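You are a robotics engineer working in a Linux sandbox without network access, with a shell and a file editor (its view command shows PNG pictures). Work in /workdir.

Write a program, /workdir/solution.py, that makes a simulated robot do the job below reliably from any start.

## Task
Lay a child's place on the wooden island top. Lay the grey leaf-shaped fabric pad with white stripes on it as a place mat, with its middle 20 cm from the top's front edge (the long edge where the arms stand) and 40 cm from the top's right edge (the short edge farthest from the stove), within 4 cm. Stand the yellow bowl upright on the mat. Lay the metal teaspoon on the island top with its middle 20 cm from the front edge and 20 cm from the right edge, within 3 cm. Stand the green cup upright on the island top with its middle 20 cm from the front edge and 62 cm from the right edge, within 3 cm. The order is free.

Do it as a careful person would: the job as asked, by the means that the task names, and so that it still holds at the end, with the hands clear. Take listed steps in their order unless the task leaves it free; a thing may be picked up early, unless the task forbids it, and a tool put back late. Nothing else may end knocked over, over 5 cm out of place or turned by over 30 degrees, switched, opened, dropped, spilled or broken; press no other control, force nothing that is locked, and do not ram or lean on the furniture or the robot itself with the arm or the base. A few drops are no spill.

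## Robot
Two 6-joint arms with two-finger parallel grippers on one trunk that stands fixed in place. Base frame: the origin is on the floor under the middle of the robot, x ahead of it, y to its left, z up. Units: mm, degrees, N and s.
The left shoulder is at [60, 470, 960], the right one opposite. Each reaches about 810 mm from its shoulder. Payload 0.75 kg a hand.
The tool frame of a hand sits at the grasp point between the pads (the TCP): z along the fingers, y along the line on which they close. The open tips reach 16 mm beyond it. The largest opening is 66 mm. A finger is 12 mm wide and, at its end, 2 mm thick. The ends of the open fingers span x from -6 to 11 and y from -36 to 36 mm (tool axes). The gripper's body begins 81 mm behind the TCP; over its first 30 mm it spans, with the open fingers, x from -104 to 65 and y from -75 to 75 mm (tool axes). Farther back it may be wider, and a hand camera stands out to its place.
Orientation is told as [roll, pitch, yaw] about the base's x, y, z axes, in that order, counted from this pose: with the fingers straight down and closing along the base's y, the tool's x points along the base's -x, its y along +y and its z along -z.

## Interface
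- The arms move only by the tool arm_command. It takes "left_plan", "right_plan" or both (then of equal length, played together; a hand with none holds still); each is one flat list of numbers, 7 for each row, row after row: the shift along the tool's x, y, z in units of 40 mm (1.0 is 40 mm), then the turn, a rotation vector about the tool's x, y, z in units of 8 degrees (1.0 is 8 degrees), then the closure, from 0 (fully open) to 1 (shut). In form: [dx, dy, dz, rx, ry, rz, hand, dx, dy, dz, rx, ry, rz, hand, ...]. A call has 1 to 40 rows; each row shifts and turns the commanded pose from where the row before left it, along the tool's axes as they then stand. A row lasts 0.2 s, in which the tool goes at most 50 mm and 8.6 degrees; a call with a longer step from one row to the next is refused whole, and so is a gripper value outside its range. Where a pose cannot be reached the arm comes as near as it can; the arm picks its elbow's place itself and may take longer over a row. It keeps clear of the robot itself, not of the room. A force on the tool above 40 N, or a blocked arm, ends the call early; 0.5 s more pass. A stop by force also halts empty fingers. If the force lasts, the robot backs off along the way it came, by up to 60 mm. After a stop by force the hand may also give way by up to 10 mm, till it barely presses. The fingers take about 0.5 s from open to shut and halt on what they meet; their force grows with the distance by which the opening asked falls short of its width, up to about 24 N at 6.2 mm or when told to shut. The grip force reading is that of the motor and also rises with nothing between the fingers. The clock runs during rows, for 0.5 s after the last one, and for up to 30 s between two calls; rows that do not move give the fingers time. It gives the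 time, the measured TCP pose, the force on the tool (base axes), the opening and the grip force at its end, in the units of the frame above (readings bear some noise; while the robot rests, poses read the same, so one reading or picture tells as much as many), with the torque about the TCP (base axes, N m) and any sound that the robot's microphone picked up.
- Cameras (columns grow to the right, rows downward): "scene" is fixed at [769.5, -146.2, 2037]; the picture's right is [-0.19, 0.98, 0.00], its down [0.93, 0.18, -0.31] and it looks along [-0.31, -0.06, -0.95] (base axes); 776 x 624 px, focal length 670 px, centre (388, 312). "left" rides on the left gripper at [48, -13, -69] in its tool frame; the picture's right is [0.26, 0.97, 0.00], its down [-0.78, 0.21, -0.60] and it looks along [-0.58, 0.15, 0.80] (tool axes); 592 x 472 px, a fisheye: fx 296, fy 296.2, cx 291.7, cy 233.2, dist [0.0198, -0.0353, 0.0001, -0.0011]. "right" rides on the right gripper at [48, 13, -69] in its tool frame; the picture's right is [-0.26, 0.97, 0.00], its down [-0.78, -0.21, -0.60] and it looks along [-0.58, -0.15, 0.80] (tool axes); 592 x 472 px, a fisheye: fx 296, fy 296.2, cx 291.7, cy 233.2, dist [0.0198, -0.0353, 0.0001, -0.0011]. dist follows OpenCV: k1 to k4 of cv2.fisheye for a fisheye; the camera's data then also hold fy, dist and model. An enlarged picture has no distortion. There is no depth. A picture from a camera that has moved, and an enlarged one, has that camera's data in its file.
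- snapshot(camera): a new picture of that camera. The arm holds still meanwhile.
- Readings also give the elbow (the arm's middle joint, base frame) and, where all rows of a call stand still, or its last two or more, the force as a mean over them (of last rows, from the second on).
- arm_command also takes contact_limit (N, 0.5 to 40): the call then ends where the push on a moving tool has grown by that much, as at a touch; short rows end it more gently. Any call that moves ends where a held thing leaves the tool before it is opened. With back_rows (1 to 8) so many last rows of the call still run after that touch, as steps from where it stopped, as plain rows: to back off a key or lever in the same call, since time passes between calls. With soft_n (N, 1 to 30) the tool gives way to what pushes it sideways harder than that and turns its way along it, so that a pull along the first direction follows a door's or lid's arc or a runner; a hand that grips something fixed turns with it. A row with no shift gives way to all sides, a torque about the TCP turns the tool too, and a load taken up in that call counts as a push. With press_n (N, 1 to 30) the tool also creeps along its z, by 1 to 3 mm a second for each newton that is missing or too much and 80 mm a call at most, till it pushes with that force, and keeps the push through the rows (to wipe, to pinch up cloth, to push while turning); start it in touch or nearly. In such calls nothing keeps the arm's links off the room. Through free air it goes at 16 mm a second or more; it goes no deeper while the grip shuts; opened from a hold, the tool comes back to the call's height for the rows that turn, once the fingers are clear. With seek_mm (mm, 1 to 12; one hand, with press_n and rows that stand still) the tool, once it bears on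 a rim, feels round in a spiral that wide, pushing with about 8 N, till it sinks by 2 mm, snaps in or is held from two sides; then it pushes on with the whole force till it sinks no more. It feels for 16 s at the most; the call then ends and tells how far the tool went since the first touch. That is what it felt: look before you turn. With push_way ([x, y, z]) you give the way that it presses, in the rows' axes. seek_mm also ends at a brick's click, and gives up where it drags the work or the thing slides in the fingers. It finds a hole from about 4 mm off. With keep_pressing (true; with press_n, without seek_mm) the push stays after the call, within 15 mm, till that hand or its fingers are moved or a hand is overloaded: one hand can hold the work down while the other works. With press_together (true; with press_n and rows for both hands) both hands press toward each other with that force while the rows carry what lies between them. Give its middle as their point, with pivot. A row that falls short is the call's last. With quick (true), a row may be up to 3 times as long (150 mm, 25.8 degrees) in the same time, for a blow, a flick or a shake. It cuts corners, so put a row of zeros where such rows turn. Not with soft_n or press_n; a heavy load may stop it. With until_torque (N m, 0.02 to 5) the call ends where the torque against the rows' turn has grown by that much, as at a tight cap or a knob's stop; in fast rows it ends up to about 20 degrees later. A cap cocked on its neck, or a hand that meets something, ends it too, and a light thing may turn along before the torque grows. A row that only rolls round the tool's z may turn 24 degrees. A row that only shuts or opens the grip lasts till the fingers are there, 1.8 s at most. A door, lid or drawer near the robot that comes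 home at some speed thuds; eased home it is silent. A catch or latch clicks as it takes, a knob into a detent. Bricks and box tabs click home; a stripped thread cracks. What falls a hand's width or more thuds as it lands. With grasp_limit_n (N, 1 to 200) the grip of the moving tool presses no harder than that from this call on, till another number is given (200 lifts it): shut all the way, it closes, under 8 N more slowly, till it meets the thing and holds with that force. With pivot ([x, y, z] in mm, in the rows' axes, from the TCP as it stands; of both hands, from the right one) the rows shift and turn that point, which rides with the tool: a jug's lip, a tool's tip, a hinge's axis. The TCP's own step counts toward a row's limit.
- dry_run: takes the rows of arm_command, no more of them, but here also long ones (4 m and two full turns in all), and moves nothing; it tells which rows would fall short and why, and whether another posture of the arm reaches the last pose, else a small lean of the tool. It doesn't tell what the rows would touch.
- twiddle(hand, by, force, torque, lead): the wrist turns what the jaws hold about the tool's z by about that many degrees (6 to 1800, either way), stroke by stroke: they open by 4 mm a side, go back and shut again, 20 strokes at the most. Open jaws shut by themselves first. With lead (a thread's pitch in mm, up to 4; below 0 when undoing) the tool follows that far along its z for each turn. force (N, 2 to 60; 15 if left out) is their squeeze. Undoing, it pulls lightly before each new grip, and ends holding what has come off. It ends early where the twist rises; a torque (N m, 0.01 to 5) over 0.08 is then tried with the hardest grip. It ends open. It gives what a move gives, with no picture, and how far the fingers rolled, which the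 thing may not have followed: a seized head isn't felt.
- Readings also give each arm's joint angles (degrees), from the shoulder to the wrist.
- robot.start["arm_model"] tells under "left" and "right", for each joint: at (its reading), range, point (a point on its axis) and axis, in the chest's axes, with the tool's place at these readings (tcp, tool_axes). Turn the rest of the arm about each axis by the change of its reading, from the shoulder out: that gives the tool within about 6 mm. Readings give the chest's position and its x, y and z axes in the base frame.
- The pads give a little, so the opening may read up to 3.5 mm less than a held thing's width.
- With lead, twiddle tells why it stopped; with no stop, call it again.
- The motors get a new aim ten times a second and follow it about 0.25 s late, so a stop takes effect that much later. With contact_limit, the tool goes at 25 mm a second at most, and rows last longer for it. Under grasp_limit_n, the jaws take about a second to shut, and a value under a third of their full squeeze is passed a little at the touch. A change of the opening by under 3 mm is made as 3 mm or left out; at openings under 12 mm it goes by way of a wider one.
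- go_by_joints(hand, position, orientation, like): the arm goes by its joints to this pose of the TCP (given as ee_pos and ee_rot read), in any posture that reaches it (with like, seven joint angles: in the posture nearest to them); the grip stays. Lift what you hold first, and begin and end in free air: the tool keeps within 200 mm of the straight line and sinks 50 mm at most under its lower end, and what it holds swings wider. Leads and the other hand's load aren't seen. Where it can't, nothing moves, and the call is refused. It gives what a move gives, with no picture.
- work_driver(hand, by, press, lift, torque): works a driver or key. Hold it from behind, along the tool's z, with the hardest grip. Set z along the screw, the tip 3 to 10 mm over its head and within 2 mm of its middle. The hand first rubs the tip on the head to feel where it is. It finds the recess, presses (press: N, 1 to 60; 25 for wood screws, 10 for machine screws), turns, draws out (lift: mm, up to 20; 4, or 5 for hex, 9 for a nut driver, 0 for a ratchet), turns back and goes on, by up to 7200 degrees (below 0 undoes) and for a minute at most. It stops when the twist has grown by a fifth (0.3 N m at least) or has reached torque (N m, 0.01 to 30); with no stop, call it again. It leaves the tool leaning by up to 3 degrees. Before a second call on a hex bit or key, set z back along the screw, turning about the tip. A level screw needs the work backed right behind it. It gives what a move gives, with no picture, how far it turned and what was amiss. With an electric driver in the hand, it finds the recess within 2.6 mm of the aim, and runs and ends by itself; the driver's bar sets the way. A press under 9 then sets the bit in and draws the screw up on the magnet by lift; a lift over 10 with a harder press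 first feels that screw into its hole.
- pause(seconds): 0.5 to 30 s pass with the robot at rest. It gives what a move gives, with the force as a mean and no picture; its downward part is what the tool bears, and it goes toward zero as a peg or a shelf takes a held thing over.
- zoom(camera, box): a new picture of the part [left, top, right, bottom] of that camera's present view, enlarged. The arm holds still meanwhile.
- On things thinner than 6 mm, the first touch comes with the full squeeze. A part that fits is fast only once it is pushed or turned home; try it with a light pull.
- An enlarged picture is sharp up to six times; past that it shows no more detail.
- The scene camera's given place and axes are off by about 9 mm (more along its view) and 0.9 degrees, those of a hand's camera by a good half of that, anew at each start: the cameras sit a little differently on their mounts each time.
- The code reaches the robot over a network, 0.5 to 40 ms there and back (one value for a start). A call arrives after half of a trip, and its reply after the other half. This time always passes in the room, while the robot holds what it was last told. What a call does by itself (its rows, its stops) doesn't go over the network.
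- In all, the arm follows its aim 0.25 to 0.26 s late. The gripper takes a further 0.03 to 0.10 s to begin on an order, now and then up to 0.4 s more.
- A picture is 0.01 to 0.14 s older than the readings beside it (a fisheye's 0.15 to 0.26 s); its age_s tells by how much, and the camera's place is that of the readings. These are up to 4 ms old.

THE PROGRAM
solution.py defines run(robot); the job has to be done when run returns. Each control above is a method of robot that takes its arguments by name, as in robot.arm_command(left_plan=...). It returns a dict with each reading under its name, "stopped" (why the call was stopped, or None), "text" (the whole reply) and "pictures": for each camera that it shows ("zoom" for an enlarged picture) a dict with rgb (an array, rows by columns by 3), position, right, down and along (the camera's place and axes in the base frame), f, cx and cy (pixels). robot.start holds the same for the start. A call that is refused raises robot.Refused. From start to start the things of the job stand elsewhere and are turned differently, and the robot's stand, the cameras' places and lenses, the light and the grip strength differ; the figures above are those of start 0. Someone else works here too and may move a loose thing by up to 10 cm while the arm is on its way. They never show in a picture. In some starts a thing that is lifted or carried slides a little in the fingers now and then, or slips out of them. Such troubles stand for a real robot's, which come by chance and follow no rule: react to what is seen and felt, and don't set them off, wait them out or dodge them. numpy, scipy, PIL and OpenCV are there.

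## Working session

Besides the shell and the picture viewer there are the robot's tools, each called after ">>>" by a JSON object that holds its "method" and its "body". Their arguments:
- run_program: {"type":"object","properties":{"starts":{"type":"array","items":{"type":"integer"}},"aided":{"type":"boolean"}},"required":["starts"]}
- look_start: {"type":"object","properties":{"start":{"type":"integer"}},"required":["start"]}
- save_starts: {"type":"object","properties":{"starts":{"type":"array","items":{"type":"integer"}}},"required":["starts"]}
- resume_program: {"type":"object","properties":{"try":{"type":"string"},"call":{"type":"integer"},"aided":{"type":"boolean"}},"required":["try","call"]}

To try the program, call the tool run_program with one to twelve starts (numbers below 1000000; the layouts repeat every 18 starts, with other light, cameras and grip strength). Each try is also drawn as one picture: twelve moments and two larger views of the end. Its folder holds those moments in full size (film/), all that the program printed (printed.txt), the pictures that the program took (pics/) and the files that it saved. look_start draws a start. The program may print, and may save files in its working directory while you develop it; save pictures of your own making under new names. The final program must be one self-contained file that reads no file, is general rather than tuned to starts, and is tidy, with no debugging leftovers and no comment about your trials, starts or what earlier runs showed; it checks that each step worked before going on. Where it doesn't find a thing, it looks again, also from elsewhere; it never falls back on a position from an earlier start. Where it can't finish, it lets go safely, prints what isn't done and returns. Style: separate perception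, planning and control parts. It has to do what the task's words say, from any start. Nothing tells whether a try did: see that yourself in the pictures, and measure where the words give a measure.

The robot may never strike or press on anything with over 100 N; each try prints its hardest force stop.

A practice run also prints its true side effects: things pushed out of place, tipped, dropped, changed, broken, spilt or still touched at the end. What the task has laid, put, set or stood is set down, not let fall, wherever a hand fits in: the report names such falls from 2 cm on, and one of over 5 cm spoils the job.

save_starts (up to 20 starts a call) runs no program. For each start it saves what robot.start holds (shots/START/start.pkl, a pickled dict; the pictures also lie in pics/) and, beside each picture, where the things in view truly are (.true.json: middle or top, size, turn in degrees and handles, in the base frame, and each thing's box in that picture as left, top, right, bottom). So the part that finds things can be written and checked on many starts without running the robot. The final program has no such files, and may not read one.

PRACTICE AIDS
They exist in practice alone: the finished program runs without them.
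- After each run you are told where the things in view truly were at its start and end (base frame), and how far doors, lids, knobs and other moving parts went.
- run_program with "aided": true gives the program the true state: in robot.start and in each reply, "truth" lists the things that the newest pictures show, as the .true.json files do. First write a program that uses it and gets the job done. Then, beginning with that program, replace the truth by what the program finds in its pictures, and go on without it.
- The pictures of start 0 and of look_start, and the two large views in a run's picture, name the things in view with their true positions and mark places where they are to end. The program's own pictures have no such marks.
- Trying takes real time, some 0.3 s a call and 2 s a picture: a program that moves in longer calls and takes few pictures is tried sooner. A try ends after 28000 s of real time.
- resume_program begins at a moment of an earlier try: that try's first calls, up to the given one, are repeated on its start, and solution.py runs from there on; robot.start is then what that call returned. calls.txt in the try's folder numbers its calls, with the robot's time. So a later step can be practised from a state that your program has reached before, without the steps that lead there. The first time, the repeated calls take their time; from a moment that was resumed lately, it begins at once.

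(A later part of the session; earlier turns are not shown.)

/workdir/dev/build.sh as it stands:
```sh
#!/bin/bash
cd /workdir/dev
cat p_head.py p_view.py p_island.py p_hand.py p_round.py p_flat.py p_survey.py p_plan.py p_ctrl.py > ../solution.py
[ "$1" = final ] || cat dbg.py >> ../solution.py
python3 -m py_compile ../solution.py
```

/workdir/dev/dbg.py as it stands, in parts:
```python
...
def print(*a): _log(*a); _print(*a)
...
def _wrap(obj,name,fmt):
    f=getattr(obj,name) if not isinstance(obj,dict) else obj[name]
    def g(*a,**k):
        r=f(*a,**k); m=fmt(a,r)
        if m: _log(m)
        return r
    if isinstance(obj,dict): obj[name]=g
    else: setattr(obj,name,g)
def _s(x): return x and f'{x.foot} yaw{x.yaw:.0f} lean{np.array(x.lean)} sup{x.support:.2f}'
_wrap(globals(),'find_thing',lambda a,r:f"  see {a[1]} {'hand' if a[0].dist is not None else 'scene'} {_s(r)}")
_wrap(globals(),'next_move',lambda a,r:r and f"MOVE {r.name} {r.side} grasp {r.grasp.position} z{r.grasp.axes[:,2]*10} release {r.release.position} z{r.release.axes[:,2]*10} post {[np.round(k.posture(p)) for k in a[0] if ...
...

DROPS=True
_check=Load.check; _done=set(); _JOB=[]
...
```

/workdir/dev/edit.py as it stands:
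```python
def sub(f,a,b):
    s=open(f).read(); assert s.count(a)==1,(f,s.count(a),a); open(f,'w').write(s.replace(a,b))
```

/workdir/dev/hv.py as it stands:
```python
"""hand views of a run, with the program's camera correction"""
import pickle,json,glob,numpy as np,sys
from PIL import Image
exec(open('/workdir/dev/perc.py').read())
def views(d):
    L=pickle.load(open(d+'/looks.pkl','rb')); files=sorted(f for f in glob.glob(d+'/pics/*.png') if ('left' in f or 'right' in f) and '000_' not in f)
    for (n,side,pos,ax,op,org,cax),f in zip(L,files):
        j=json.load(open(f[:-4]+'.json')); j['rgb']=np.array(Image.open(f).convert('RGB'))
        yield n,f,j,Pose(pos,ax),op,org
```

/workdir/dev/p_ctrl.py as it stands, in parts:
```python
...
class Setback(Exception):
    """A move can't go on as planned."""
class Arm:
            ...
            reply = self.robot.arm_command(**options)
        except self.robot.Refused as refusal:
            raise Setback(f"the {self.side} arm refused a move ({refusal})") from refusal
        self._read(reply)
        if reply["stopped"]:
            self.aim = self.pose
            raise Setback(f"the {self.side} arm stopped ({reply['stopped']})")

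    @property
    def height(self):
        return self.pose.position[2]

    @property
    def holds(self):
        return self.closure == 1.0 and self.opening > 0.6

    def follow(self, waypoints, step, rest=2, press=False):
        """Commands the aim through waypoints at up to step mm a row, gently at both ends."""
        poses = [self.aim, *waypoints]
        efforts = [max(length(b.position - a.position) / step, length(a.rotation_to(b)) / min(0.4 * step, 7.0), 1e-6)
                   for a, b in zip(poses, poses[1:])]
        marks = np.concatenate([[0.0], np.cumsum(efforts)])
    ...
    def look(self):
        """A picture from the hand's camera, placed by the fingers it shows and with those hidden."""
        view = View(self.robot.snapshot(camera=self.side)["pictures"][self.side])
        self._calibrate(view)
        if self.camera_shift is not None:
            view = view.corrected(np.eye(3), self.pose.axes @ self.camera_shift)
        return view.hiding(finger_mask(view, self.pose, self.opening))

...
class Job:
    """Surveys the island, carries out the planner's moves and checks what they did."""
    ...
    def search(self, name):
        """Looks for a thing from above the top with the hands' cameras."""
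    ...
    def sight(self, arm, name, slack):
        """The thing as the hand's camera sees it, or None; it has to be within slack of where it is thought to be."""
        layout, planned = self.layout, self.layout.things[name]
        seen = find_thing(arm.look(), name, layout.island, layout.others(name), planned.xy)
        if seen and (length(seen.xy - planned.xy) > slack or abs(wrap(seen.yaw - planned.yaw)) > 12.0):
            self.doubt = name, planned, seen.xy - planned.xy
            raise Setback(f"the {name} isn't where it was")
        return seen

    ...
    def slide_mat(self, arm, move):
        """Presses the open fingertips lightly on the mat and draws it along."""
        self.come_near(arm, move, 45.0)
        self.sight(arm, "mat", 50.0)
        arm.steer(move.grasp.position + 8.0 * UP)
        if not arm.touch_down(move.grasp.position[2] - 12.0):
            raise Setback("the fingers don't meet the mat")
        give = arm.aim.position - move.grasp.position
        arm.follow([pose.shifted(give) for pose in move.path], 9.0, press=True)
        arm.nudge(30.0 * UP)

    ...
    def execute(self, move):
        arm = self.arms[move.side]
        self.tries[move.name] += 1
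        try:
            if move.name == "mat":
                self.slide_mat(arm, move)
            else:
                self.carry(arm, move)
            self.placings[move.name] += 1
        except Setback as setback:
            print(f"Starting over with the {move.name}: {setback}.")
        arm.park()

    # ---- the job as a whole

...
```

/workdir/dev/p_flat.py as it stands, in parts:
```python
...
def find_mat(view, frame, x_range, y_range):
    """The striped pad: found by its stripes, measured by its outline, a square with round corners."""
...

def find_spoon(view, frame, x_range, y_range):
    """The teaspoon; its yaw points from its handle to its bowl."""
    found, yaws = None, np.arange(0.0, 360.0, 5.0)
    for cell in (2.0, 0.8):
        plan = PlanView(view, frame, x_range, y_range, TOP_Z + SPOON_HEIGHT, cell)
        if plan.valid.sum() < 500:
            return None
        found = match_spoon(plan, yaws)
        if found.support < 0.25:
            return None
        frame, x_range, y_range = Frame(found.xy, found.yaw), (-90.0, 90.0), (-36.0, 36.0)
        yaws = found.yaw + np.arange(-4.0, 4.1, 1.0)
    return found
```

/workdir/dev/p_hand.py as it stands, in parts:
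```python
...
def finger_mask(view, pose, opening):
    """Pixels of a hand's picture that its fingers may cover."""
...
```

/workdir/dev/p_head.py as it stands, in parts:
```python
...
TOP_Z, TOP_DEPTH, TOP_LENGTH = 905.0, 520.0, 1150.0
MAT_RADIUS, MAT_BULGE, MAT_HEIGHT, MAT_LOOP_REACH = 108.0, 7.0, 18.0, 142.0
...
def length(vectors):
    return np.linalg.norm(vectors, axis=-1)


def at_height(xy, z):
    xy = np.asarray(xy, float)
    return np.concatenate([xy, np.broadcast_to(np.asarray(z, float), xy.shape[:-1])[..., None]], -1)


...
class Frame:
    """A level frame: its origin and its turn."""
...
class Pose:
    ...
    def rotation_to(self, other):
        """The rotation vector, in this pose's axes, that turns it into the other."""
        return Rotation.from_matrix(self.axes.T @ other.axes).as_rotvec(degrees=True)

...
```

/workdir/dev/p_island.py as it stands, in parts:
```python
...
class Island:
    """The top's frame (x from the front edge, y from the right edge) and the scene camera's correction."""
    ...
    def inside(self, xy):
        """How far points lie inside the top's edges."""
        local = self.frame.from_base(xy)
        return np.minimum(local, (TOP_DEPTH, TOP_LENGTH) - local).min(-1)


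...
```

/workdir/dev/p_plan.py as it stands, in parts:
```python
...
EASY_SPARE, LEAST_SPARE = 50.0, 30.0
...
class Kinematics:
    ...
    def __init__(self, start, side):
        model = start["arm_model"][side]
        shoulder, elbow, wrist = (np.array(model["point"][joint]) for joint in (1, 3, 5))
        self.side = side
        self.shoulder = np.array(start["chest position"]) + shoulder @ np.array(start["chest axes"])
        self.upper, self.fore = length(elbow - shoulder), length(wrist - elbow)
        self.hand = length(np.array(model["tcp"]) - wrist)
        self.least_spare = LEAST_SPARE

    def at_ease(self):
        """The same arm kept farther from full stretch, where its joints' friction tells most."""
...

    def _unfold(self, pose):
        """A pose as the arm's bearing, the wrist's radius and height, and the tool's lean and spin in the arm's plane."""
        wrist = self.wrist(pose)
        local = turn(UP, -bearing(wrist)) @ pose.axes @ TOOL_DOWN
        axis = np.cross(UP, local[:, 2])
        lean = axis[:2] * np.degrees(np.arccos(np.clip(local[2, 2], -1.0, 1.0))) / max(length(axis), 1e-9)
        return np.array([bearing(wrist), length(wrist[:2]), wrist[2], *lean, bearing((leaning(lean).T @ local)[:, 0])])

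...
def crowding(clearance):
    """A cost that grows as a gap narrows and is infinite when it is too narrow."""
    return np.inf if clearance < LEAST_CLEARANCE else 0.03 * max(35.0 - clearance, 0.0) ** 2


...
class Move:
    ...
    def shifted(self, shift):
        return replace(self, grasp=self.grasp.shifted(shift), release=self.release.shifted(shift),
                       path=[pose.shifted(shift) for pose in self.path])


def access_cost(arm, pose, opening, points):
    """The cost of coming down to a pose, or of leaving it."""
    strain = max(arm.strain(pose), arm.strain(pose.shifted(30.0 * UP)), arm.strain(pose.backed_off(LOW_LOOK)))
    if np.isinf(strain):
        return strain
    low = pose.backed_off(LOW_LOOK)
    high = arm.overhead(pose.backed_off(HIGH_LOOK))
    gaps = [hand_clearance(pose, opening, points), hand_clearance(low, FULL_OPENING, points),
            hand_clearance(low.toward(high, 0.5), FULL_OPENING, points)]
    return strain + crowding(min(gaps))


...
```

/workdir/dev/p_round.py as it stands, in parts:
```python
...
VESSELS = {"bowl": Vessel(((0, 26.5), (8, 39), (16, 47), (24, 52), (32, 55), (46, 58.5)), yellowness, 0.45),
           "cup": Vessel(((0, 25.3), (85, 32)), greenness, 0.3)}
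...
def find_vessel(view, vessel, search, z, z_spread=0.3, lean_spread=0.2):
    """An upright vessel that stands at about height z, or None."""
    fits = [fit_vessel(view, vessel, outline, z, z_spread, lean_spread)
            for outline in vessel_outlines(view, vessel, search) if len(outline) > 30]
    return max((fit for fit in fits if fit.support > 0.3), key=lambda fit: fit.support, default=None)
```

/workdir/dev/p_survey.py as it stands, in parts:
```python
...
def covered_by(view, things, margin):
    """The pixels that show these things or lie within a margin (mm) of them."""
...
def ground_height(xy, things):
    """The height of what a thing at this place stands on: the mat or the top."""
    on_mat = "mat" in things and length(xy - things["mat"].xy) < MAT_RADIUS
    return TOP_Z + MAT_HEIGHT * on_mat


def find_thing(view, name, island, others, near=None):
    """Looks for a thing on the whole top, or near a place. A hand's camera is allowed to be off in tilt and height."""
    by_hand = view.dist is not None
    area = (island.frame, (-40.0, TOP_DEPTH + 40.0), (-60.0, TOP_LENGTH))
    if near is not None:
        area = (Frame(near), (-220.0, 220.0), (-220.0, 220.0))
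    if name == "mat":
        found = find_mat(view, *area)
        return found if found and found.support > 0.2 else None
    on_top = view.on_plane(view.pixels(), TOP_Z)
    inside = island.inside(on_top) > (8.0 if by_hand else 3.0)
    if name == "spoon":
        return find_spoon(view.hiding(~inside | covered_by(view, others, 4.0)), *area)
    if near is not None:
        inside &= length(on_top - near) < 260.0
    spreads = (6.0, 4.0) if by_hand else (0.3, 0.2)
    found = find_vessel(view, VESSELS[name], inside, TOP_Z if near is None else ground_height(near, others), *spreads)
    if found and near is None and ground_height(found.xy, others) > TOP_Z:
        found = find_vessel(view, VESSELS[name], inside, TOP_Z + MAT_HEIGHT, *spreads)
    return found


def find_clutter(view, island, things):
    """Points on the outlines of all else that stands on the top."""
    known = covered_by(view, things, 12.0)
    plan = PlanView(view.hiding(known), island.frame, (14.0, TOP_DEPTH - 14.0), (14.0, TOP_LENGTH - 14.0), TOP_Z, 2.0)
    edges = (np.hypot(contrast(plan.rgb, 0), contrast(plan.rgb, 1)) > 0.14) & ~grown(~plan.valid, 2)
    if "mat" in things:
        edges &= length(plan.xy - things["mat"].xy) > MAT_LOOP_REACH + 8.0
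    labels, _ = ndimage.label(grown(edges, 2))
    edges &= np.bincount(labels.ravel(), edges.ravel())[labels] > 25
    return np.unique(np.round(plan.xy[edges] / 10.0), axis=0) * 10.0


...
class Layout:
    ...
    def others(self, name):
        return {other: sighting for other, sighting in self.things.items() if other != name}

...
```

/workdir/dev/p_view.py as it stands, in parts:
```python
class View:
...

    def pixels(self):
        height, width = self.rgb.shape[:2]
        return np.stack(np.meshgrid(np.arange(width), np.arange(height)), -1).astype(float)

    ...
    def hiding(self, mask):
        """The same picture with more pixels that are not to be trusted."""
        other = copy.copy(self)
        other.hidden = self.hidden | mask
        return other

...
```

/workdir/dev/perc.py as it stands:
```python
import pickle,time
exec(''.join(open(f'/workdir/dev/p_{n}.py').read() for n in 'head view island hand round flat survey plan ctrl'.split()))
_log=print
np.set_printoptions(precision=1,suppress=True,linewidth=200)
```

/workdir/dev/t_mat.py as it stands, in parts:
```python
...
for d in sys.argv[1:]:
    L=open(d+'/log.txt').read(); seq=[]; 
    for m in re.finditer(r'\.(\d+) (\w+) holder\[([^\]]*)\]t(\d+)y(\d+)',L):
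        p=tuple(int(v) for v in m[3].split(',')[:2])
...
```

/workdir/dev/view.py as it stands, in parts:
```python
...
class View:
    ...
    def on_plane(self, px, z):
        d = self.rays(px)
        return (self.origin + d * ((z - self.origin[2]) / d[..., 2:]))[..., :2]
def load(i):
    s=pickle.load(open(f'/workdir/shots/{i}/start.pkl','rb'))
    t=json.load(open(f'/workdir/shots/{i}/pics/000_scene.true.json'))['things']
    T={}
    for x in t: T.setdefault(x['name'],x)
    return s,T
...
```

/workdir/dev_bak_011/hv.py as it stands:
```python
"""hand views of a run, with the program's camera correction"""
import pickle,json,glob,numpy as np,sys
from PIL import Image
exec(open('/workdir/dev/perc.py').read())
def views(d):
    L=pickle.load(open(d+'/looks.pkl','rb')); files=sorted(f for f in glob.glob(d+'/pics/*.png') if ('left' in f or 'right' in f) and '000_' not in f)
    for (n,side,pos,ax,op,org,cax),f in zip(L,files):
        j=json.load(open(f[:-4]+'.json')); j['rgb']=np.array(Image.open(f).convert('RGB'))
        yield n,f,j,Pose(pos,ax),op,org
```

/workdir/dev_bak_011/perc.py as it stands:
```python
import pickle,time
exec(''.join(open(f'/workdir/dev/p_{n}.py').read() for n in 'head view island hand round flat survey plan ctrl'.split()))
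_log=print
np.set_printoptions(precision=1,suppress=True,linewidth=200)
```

View /tmp/v.png

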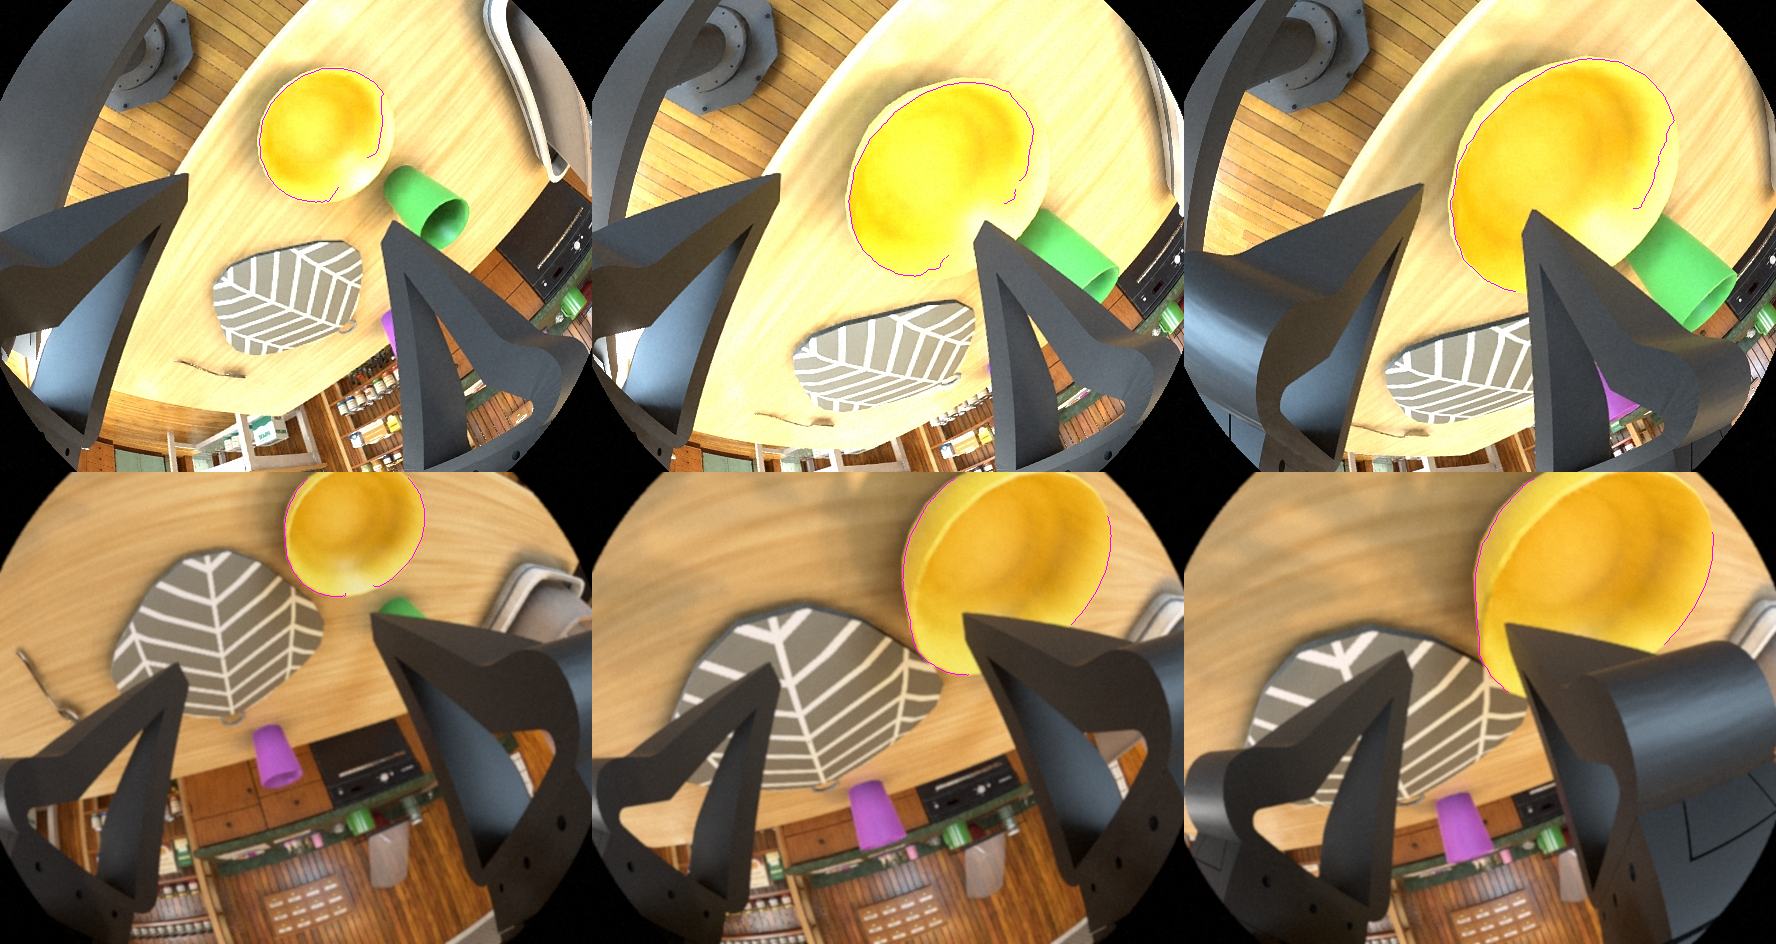

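```bash
cd /workdir/dev && cat > /tmp/ex.py <<'E'
import sys; sys.path.insert(0,'/workdir/dev')
from hv import *
from view import load
R=[]
for i in range(54):
    s,T=load(i); c=np.array(T['island top']['top'][:2])-(260,400); isl=Island(Frame(c),np.eye(3),np.zeros(3))
    for k in ('left','right','scene'):
        v=View(s['pictures'][k]); m=(isl.inside(v.on_plane(v.pixels(),TOP_Z))>30)&~v.hidden
        if m.sum()>500: R.append((np.percentile(v.rgb[m],80,axis=0).round(),i,k))
R.sort(key=lambda r:-r[0][1])
for r in R[:14]+R[-8:]: print(r)
E
python3 /tmp/ex.py
```

```text
(array([255., 255., 210.], dtype=float32), 5, 'left')
(array([255., 254., 171.], dtype=float32), 23, 'left')
(array([255., 254., 180.], dtype=float32), 28, 'left')
(array([255., 254., 196.], dtype=float32), 28, 'scene')
(array([255., 254., 182.], dtype=float32), 52, 'left')
(array([255., 250., 175.], dtype=float32), 24, 'scene')
(array([255., 249., 172.], dtype=float32), 13, 'left')
(array([255., 249., 190.], dtype=float32), 45, 'left')
(array([255., 247., 162.], dtype=float32), 37, 'left')
(array([247., 241., 181.], dtype=float32), 46, 'scene')
(array([255., 241., 166.], dtype=float32), 48, 'right')
(array([255., 240., 164.], dtype=float32), 18, 'left')
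(array([255., 239., 168.], dtype=float32), 5, 'scene')
(array([245., 234., 170.], dtype=float32), 34, 'left')
(array([154., 129.,  93.], dtype=float32), 34, 'right')
(array([167., 122.,  70.], dtype=float32), 3, 'right')
(array([135., 112.,  73.], dtype=float32), 37, 'right')
(array([ 87., 104., 106.], dtype=float32), 38, 'right')
(array([85., 74., 75.], dtype=float32), 12, 'right')
(array([87., 71., 55.], dtype=float32), 46, 'right')
(array([55., 57., 60.], dtype=float32), 4, 'right')
(array([60., 54., 56.], dtype=float32), 7, 'right')
```

```bash
cd /workdir/dev && cat > /tmp/th.py <<'E'
import sys,re; sys.path.insert(0,'/workdir/dev')
from hv import *
from multiprocessing import Pool
def one(d):
    L=open(d+'/log.txt').read(); out=[]
    S={int(m[1]):(m[3],np.array([float(x) for x in re.search(m[3]+r'\[([^\]]*)\]',m[2])[1].split(',')])) for m in re.finditer(r'\.(\d+) (?:left|right) (.*)\n  see (bowl|cup) hand',L) if m[3]+'[' in m[2]}
    for n,f,j,pose,op,org in views(d):
        if n in S:
            name,t=S[n]; v=View(j); v.origin=org; v=v.hiding(finger_mask(v,pose,op))
            near=length(v.on_plane(v.pixels(),TOP_Z)-t[:2])<260; z=t[2]-{'bowl':23,'cup':43}[name]
            r=[find_vessel(v,replace(VESSELS[name],threshold=th),near,z,6.,4.) for th in (VESSELS[name].threshold,0.6*VESSELS[name].threshold)]
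            out.append((d[-11:],n,name,[x and (np.round(x.foot-(t[0],t[1],z)),round(x.support,2)) for x in r]))
    return out
R=sum(Pool().map(one,sorted(glob.glob('/workdir/runs/01[23]_*'))),[])
for d,n,name,(a,b) in R:
    if not a or not b or a[1]<0.66 or length(a[0]-b[0])>4: print(d,n,name,a,b)
print(len(R))
E
time python3 /tmp/th.py
```

```text
012_start10 18 bowl (array([-21.,   2.,  -7.]), np.float64(0.96)) (array([-22.,   3.,  -3.]), np.float64(1.0))
012_start10 57 cup (array([ -9., -16.,  11.]), np.float64(0.92)) (array([ -6., -14.,  13.]), np.float64(0.47))
012_start14 20 cup (array([ 4., -5.,  1.]), np.float64(0.5)) (array([ 4., -5.,  2.]), np.float64(0.5))
012_start14 26 cup (array([16., -5., 13.]), np.float64(1.0)) (array([14., -8., 15.]), np.float64(0.84))
012_start14 28 cup (array([12., -7.,  9.]), np.float64(0.96)) None
012_start14 30 cup (array([10., -8.,  7.]), np.float64(0.76)) None
012_start16 18 bowl (array([-0.,  5.,  0.]), np.float64(0.99)) (array([-1.,  5.,  4.]), np.float64(1.0))
012_start16 26 bowl (array([-1.,  7.,  1.]), np.float64(1.0)) (array([-2.,  9.,  7.]), np.float64(0.93))
/012_start7 93 bowl (array([ 10., -10.,  11.]), np.float64(0.96)) (array([  7., -10.,  14.]), np.float64(0.72))
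/012_start7 132 bowl (array([-0., -3., -4.]), np.float64(0.56)) (array([-1., -4., -3.]), np.float64(0.71))
013_start18 18 cup (array([ 5., 10.,  3.]), np.float64(1.0)) (array([ 2., 10.,  6.]), np.float64(1.0))
013_start18 50 cup (array([3., 8., 4.]), np.float64(1.0)) (array([1., 6., 7.]), np.float64(1.0))
013_start18 139 bowl (array([ 4., 14.,  4.]), np.float64(1.0)) None
013_start21 20 bowl (array([ 3., -6.,  8.]), np.float64(0.75)) (array([ 1., -2., 10.]), np.float64(0.71))
013_start21 54 bowl (array([ 6., -6., -1.]), np.float64(0.83)) None
013_start21 56 bowl (array([ 3., -4., -1.]), np.float64(0.75)) None
013_start21 58 bowl (array([ 2., -3., -2.]), np.float64(0.62)) None
013_start21 127 cup (array([  5., -13.,   4.]), np.float64(1.0)) (array([  2., -11.,   7.]), np.float64(1.0))
013_start21 131 cup (array([ 2., -9.,  3.]), np.float64(0.83)) None
013_start22 26 bowl (array([11.,  6., -5.]), np.float64(0.96)) (array([11.,  7., -1.]), np.float64(0.96))
013_start23 153 bowl (array([ 8., -7.,  4.]), np.float64(0.55)) (array([ 8., -7.,  9.]), np.float64(0.71))
013_start23 155 bowl (array([  3., -10.,  -3.]), np.float64(0.59)) (array([ 3., -6.,  4.]), np.float64(0.58))
013_start23 157 bowl (array([ 0., -6.,  3.]), np.float64(0.51)) (array([-7., -7.,  3.]), np.float64(0.82))
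013_start23 191 bowl (array([-5.,  7., 10.]), np.float64(0.62)) (array([-6.,  5., 11.]), np.float64(0.58))
013_start23 193 bowl (array([-5.,  7., 10.]), np.float64(0.54)) (array([-6.,  6., 10.]), np.float64(0.54))
013_start23 217 bowl (array([11., -7.,  7.]), np.float64(0.63)) (array([10., -5., 10.]), np.float64(0.88))
013_start23 256 bowl (array([-4.,  7., 11.]), np.float64(0.62)) (array([-5.,  6., 12.]), np.float64(0.62))
013_start23 258 bowl (array([-5.,  7., 10.]), np.float64(0.54)) (array([-6.,  6., 10.]), np.float64(0.54))
013_start26 86 cup (array([-3.,  6.,  3.]), np.float64(0.96)) (array([-7.,  2.,  5.]), np.float64(0.92))
165
real	0m24.342s
user	0m43.919s
sys	0m1.832s
```

```bash
cd /workdir/dev && cat > /tmp/e4.py <<'E'
from edit import sub
sub('p_flat.py','''def find_spoon(view, frame, x_range, y_range):
    """The teaspoon; its yaw points from its handle to its bowl."""
    found, yaws = None, np.arange(0.0, 360.0, 5.0)
''','''def find_spoon(view, frame, x_range, y_range, yaws=range(0, 360, 5)):
    """The teaspoon; its yaw points from its handle to its bowl."""
    found = None
''')
s=open('p_survey.py').read()
a=s.index('def find_thing('); b=s.index('def find_clutter(')
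s=s[:a]+'''def over_top(view, island):
    """The pixels that look at the top."""
    return island.inside(view.on_plane(view.pixels(), TOP_Z)) > (8.0 if view.by_hand else 3.0)


def bare_wood(view, island, others, margin):
    """The picture with the other things and all beyond the top hidden."""
    return view.hiding(~over_top(view, island) | covered_by(view, others, margin))


def find_thing(view, name, island, others, near=None):
    """Looks for a thing on the whole top, or near a place. A hand's camera may be off in tilt and height."""
    area = (island.frame, (-40.0, TOP_DEPTH + 40.0), (-60.0, TOP_LENGTH))
    if near is not None:
        area = (Frame(near), (-220.0, 220.0), (-220.0, 220.0))
    if name == "mat":
        found = find_mat(view, *area)
        return found if found and found.support > 0.2 else None
    if name == "spoon":
        return find_spoon(bare_wood(view, island, others, 30.0 if view.by_hand else 4.0), *area)
    vessel, search = VESSELS[name], over_top(view, island)
    spreads = (6.0, 4.0) if view.by_hand else (0.3, 0.2)
    if near is not None:
        search &= length(view.on_plane(view.pixels(), TOP_Z) - near) < 260.0
        return find_vessel(view, vessel, search, ground_height(near, others), *spreads)
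    found = find_vessel(view, vessel, search, TOP_Z, *spreads)
    if found and ground_height(found.xy, others) > TOP_Z:
        return find_vessel(view, vessel, search, TOP_Z + MAT_HEIGHT, *spreads)
    return found


def find_again(view, name, island, others, last):
    """Looks for a thing round its last place; for the spoon first just there, as edges and shadows can resemble it."""
    if name == "spoon":
        area = (Frame(last.xy, last.yaw), (-125.0, 125.0), (-65.0, 65.0))
        found = find_spoon(bare_wood(view, island, others, 4.0), *area, last.yaw + np.arange(-20.0, 21.0, 5.0))
        if found and found.support > 0.4:
            return found
    return find_thing(view, name, island, others, last.xy)


'''+s[b:]
open('p_survey.py','w').write(s)
sub('p_view.py','''    def pixels(self):''','''    @property
    def by_hand(self):
        """Only the hands' cameras are fisheyes."""
        return self.dist is not None

    def pixels(self):''')
f='p_ctrl.py'
sub(f,'''find_thing(arm.look(), name, layout.island, layout.others(name), planned.xy)''','''find_again(arm.look(), name, layout.island, layout.others(name), planned)''')
sub(f,'''        give = arm.aim.position - move.grasp.position
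        arm.follow([pose.shifted(give) for pose in move.path], 9.0, press=True)
''','''        end = move.release.position + arm.pose.position - move.grasp.position
        give = arm.aim.position - move.grasp.position
        arm.follow([pose.shifted(give) for pose in move.path], 9.0, press=True)
        for _ in range(3):
            lack = (end - arm.pose.position)[:2]
            if length(lack) > 4.0:
                arm.follow([arm.aim.shifted(at_height(lack, 0.0))], 6.0, press=True)
''')
sub(f,'''            print(f"Starting over with the {move.name}: {setback}.")
''','''            print(f"Starting over with the {move.name}: {setback}.")
            if self.tries[move.name] - self.placings[move.name] >= 2:
                arm.kinematics.shunned.append(move.grasp)
''')
sub('p_plan.py','''        self.least_spare = LEAST_SPARE
''','''        self.least_spare = LEAST_SPARE
        self.shunned = []
''')
sub('p_plan.py','''    def _unfold(self, pose):''','''    def reluctance(self, pose):
        """A cost for a pose that is like those at which this arm has failed before."""
        return 20.0 * sum(length(pose.position - other.position) < 30.0 and length(pose.rotation_to(other)) < 10.0
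                          for other in self.shunned)

    def _unfold(self, pose):''')
sub('p_plan.py','''    return strain + crowding(min(gaps))''','''    return strain + crowding(min(gaps)) + arm.reluctance(pose)''')
sub('dbg.py','''_wrap(globals(),'find_thing',lambda a,r:f"  see {a[1]} {'hand' if a[0].dist is not None else 'scene'} {_s(r)}")''',
'''_wrap(globals(),'find_thing',lambda a,r:f"  {'wide' if a[0].by_hand else 'see'} {a[1]} {'hand' if a[0].by_hand else 'scene'} {_s(r)}")
_wrap(globals(),'find_again',lambda a,r:f"  see {a[1]} hand {_s(r)}")''')
s=open('dbg.py').read().replace('DROPS=True','DROPS=False')
s+='''
SHUN=True
_al=Job.align; _cnt=Counter()
def _al2(self,arm,move):
    _cnt[move.name]+=1
    if SHUN and move.name=='spoon' and _cnt['spoon']<=2+int(abs(self.robot.start['left_ee_pos'][0])*10)%2: raise Setback('test refusal')
    return _al(self,arm,move)
Job.align=_al2
'''
open('dbg.py','w').write(s)
E
PYTHONPATH=. python3 /tmp/e4.py && ./build.sh && echo built
```

```text
built
```

>>> {"method": "run_program", "body": {"starts": [21,23,5,28,52,45,24,37], "aided": true}}

```text
start 21: the program ran to its end; ended at 274 s after 175 calls; force stops 0; side effects: none; picture: runs/014_start21/film.png
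truly, at the start (base frame, mm): pot holder middle [490.0, -200.0, 914.0], turned 90.0 degrees; island top top [510.0, -40.0, 905.0], turned 90.0 degrees; toddler bowl middle [323.0, 189.0, 928.0], turned -137.0 degrees; teaspoon middle [289.0, -389.0, 912.0], turned 90.0 degrees; toddler cup middle [487.0, 259.0, 948.0], turned 42.0 degrees; toddler cup middle [680.0, 10.0, 948.0], turned 90.0 degrees; baby bottle middle [442.0, 465.0, 980.0], turned -30.0 degrees
truly, at the end (base frame, mm): pot holder middle [459.0, -34.0, 914.0], turned 89.0 degrees; island top top [510.0, -40.0, 905.0], turned 90.0 degrees; toddler bowl middle [444.0, -51.0, 944.0], turned 178.0 degrees; teaspoon middle [454.0, -245.0, 912.0], turned 1.0 degrees; toddler cup middle [456.0, 174.0, 948.0], turned -49.0 degrees; baby bottle middle [442.0, 465.0, 980.0], turned -30.0 degrees
Starting over with the spoon: test refusal.
Starting over with the spoon: test refusal.
Starting over with the spoon: the right arm stopped (stopped in row 6 (right hand): the held thing left the tool; the commanded pose is now the measured one).
Starting over with the spoon: the right arm stopped (stopped in row 9 (right hand): the held thing left the tool; the commanded pose is now the measured one).
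Done: the mat is 5 mm from its goal.
Done: the bowl is 16 mm from its goal.
Done: the cup is 5 mm from its goal.
Done: the spoon is 7 mm from its goal.

start 23: the program ran to its end; ended at 267 s after 175 calls; force stops 0; side effects: none; picture: runs/014_start23/film.png
truly, at the start (base frame, mm): pot holder middle [541.0, -199.0, 914.0], turned 90.0 degrees; island top top [560.0, -40.0, 905.0], turned 90.0 degrees; toddler bowl middle [378.0, 164.0, 928.0], turned 96.0 degrees; teaspoon middle [341.0, -272.0, 912.0], turned 90.0 degrees; toddler cup middle [403.0, 292.0, 948.0], turned 59.0 degrees
truly, at the end (base frame, mm): pot holder middle [519.0, -30.0, 915.0], turned 88.0 degrees; island top top [560.0, -40.0, 905.0], turned 90.0 degrees; toddler bowl middle [499.0, -37.0, 945.0], turned 91.0 degrees; teaspoon middle [508.0, -246.0, 912.0], turned 0.0 degrees; toddler cup middle [512.0, 174.0, 948.0], turned 59.0 degrees; baby bottle middle [492.0, 465.0, 980.0], turned -30.0 degrees
Starting over with the spoon: test refusal.
Starting over with the spoon: test refusal.
Starting over with the spoon: test refusal.
Done: the mat is 11 mm from its goal.
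Done: the bowl is 11 mm from its goal.
Done: the cup is 10 mm from its goal.
Done: the spoon is 11 mm from its goal.

start 5: the program ran to its end; ended at 271 s after 182 calls; force stops 0; side effects: none; picture: runs/014_start5/film.png
truly, at the start (base frame, mm): pot holder middle [540.0, -200.0, 914.0], turned 90.0 degrees; island top top [560.0, -40.0, 905.0], turned 90.0 degrees; toddler bowl middle [378.0, 164.0, 928.0], turned 96.0 degrees; teaspoon middle [341.0, -272.0, 912.0], turned 90.0 degrees; toddler cup middle [403.0, 292.0, 948.0], turned 59.0 degrees; baby bottle middle [492.0, 465.0, 980.0], turned -30.0 degrees
truly, at the end (base frame, mm): pot holder middle [515.0, -36.0, 914.0], turned 88.0 degrees; island top top [560.0, -40.0, 905.0], turned 90.0 degrees; toddler bowl middle [504.0, -30.0, 945.0], turned 96.0 degrees; teaspoon middle [510.0, -244.0, 912.0], turned 1.0 degrees; toddler cup middle [511.0, 181.0, 948.0], turned 42.0 degrees
Starting over with the cup: the cup isn't where it was.
Starting over with the spoon: test refusal.
Starting over with the spoon: test refusal.
Starting over with the spoon: test refusal.
Done: the mat is 3 mm from its goal.
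Done: the bowl is 11 mm from its goal.
Done: the cup is 11 mm from its goal.
Done: the spoon is 13 mm from its goal.

start 28: the program ran to its end; ended at 205 s after 133 calls; force stops 0; side effects: none; picture: runs/014_start28/film.png
truly, at the start (base frame, mm): pot holder middle [490.0, -150.0, 914.0], turned 90.0 degrees; island top top [510.0, 10.0, 905.0], turned 90.0 degrees; toddler bowl middle [340.0, 200.0, 928.0], turned 90.0 degrees; teaspoon middle [301.0, -265.0, 912.0], turned 90.0 degrees; toddler cup middle [314.0, 330.0, 948.0], turned -165.0 degrees; toddler cup middle [680.0, 60.0, 948.0], turned 90.0 degrees
truly, at the end (base frame, mm): pot holder middle [460.0, 12.0, 915.0], turned 85.0 degrees; island top top [510.0, 10.0, 905.0], turned 90.0 degrees; toddler bowl middle [439.0, 9.0, 945.0], turned 41.0 degrees; teaspoon middle [436.0, -185.0, 912.0], turned -10.0 degrees; toddler cup middle [451.0, 232.0, 948.0], turned -155.0 degrees
Starting over with the spoon: test refusal.
Starting over with the spoon: test refusal.
Done: the mat is 3 mm from its goal.
Done: the bowl is 12 mm from its goal.
Done: the cup is 3 mm from its goal.
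Done: the spoon is 15 mm from its goal.

start 52: the program ran to its end; ended at 220 s after 140 calls; force stops 0; side effects: none; picture: runs/014_start52/film.png
truly, at the start (base frame, mm): pot holder middle [491.0, -149.0, 914.0], turned 90.0 degrees; island top top [510.0, 10.0, 905.0], turned 90.0 degrees; toddler bowl middle [391.0, 210.0, 928.0], turned 5.0 degrees; teaspoon middle [282.0, -210.0, 912.0], turned 90.0 degrees; toddler cup middle [405.0, 334.0, 948.0], turned 3.0 degrees
truly, at the end (base frame, mm): pot holder middle [461.0, 18.0, 915.0], turned 89.0 degrees; island top top [510.0, 10.0, 905.0], turned 90.0 degrees; toddler bowl middle [444.0, 11.0, 945.0], turned -10.0 degrees; teaspoon middle [447.0, -176.0, 912.0], turned -1.0 degrees; toddler cup middle [449.0, 225.0, 948.0], turned 9.0 degrees; baby bottle middle [442.0, 515.0, 980.0], turned -30.0 degrees
Starting over with the spoon: test refusal.
Starting over with the spoon: test refusal.
Starting over with the spoon: test refusal.
Done: the mat is 9 mm from its goal.
Done: the bowl is 11 mm from its goal.
Done: the cup is 5 mm from its goal.
Done: the spoon is 14 mm from its goal.

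start 45: the program ran to its end; ended at 254 s after 166 calls; force stops 0; side effects: none; picture: runs/014_start45/film.png
truly, at the start (base frame, mm): pot holder middle [490.0, -200.0, 914.0], turned 90.0 degrees; island top top [510.0, -40.0, 905.0], turned 90.0 degrees; toddler bowl middle [447.0, 154.0, 928.0], turned -82.0 degrees; teaspoon middle [282.0, -218.0, 912.0], turned 90.0 degrees; toddler cup middle [383.0, 299.0, 948.0], turned 82.0 degrees
truly, at the end (base frame, mm): pot holder middle [462.0, -45.0, 915.0], turned 89.0 degrees; island top top [510.0, -40.0, 905.0], turned 90.0 degrees; toddler bowl middle [442.0, -55.0, 945.0], turned -143.0 degrees; teaspoon middle [449.0, -238.0, 912.0], turned 1.0 degrees; toddler cup middle [449.0, 180.0, 948.0], turned 32.0 degrees; baby bottle middle [442.0, 465.0, 980.0], turned -30.0 degrees
Starting over with the bowl: the bowl isn't where it was.
Starting over with the spoon: test refusal.
Starting over with the spoon: test refusal.
Done: the mat is 2 mm from its goal.
Done: the bowl is 13 mm from its goal.
Done: the cup is 3 mm from its goal.
Done: the spoon is 3 mm from its goal.

start 24: the program ran to its end; ended at 293 s after 180 calls; force stops 0; side effects: none; picture: runs/014_start24/film.png
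truly, at the start (base frame, mm): pot holder middle [490.0, -200.0, 914.0], turned 90.0 degrees; island top top [510.0, -40.0, 905.0], turned 90.0 degrees; toddler bowl middle [403.0, 168.0, 928.0], turned -1.0 degrees; teaspoon middle [324.0, -379.0, 912.0], turned 90.0 degrees; toddler cup middle [433.0, 281.0, 948.0], turned -16.0 degrees; baby bottle middle [442.0, 465.0, 980.0], turned -30.0 degrees; toddler cup middle [680.0, 10.0, 948.0], turned 90.0 degrees
truly, at the end (base frame, mm): pot holder middle [463.0, -36.0, 915.0], turned 90.0 degrees; island top top [510.0, -40.0, 905.0], turned 90.0 degrees; toddler bowl middle [441.0, -45.0, 945.0], turned -42.0 degrees; teaspoon middle [455.0, -249.0, 912.0], turned 25.0 degrees; toddler cup middle [456.0, 174.0, 948.0], turned -39.0 degrees; baby bottle middle [442.0, 465.0, 980.0], turned -30.0 degrees
Starting over with the spoon: the spoon isn't where it was.
Starting over with the spoon: test refusal.
Starting over with the spoon: test refusal.
Starting over with the spoon: test refusal.
Starting over with the spoon: the spoon isn't where it was.
Starting over with the spoon: the spoon isn't where it was.
Starting over with the spoon: the spoon has slipped out.
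Done: the mat is 3 mm from its goal.
Done: the bowl is 16 mm from its goal.
Done: the cup is 3 mm from its goal.
Done: the spoon is 9 mm from its goal.

start 37: the program ran to its end; ended at 265 s after 154 calls; force stops 0; side effects: none; picture: runs/014_start37/film.png
truly, at the start (base frame, mm): pot holder middle [540.0, -200.0, 914.0], turned 90.0 degrees; island top top [560.0, -40.0, 905.0], turned 90.0 degrees; toddler bowl middle [476.0, 158.0, 928.0], turned 173.0 degrees; teaspoon middle [332.0, -256.0, 912.0], turned 90.0 degrees; toddler cup middle [529.0, 298.0, 948.0], turned 29.0 degrees
truly, at the end (base frame, mm): pot holder middle [513.0, -31.0, 914.0], turned 89.0 degrees; island top top [560.0, -40.0, 905.0], turned 90.0 degrees; toddler bowl middle [508.0, -39.0, 945.0], turned 163.0 degrees; teaspoon middle [501.0, -232.0, 912.0], turned 179.0 degrees; toddler cup middle [505.0, 176.0, 948.0], turned -10.0 degrees; baby bottle middle [492.0, 465.0, 980.0], turned -30.0 degrees
Starting over with the spoon: test refusal.
Starting over with the spoon: test refusal.
Starting over with the spoon: test refusal.
Starting over with the spoon: the spoon isn't where it was.
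Starting over with the bowl: the bowl isn't where it was.
Done: the mat is 10 mm from its goal.
Done: the bowl is 16 mm from its goal.
Done: the cup is 4 mm from its goal.
Done: the spoon is 7 mm from its goal.
```

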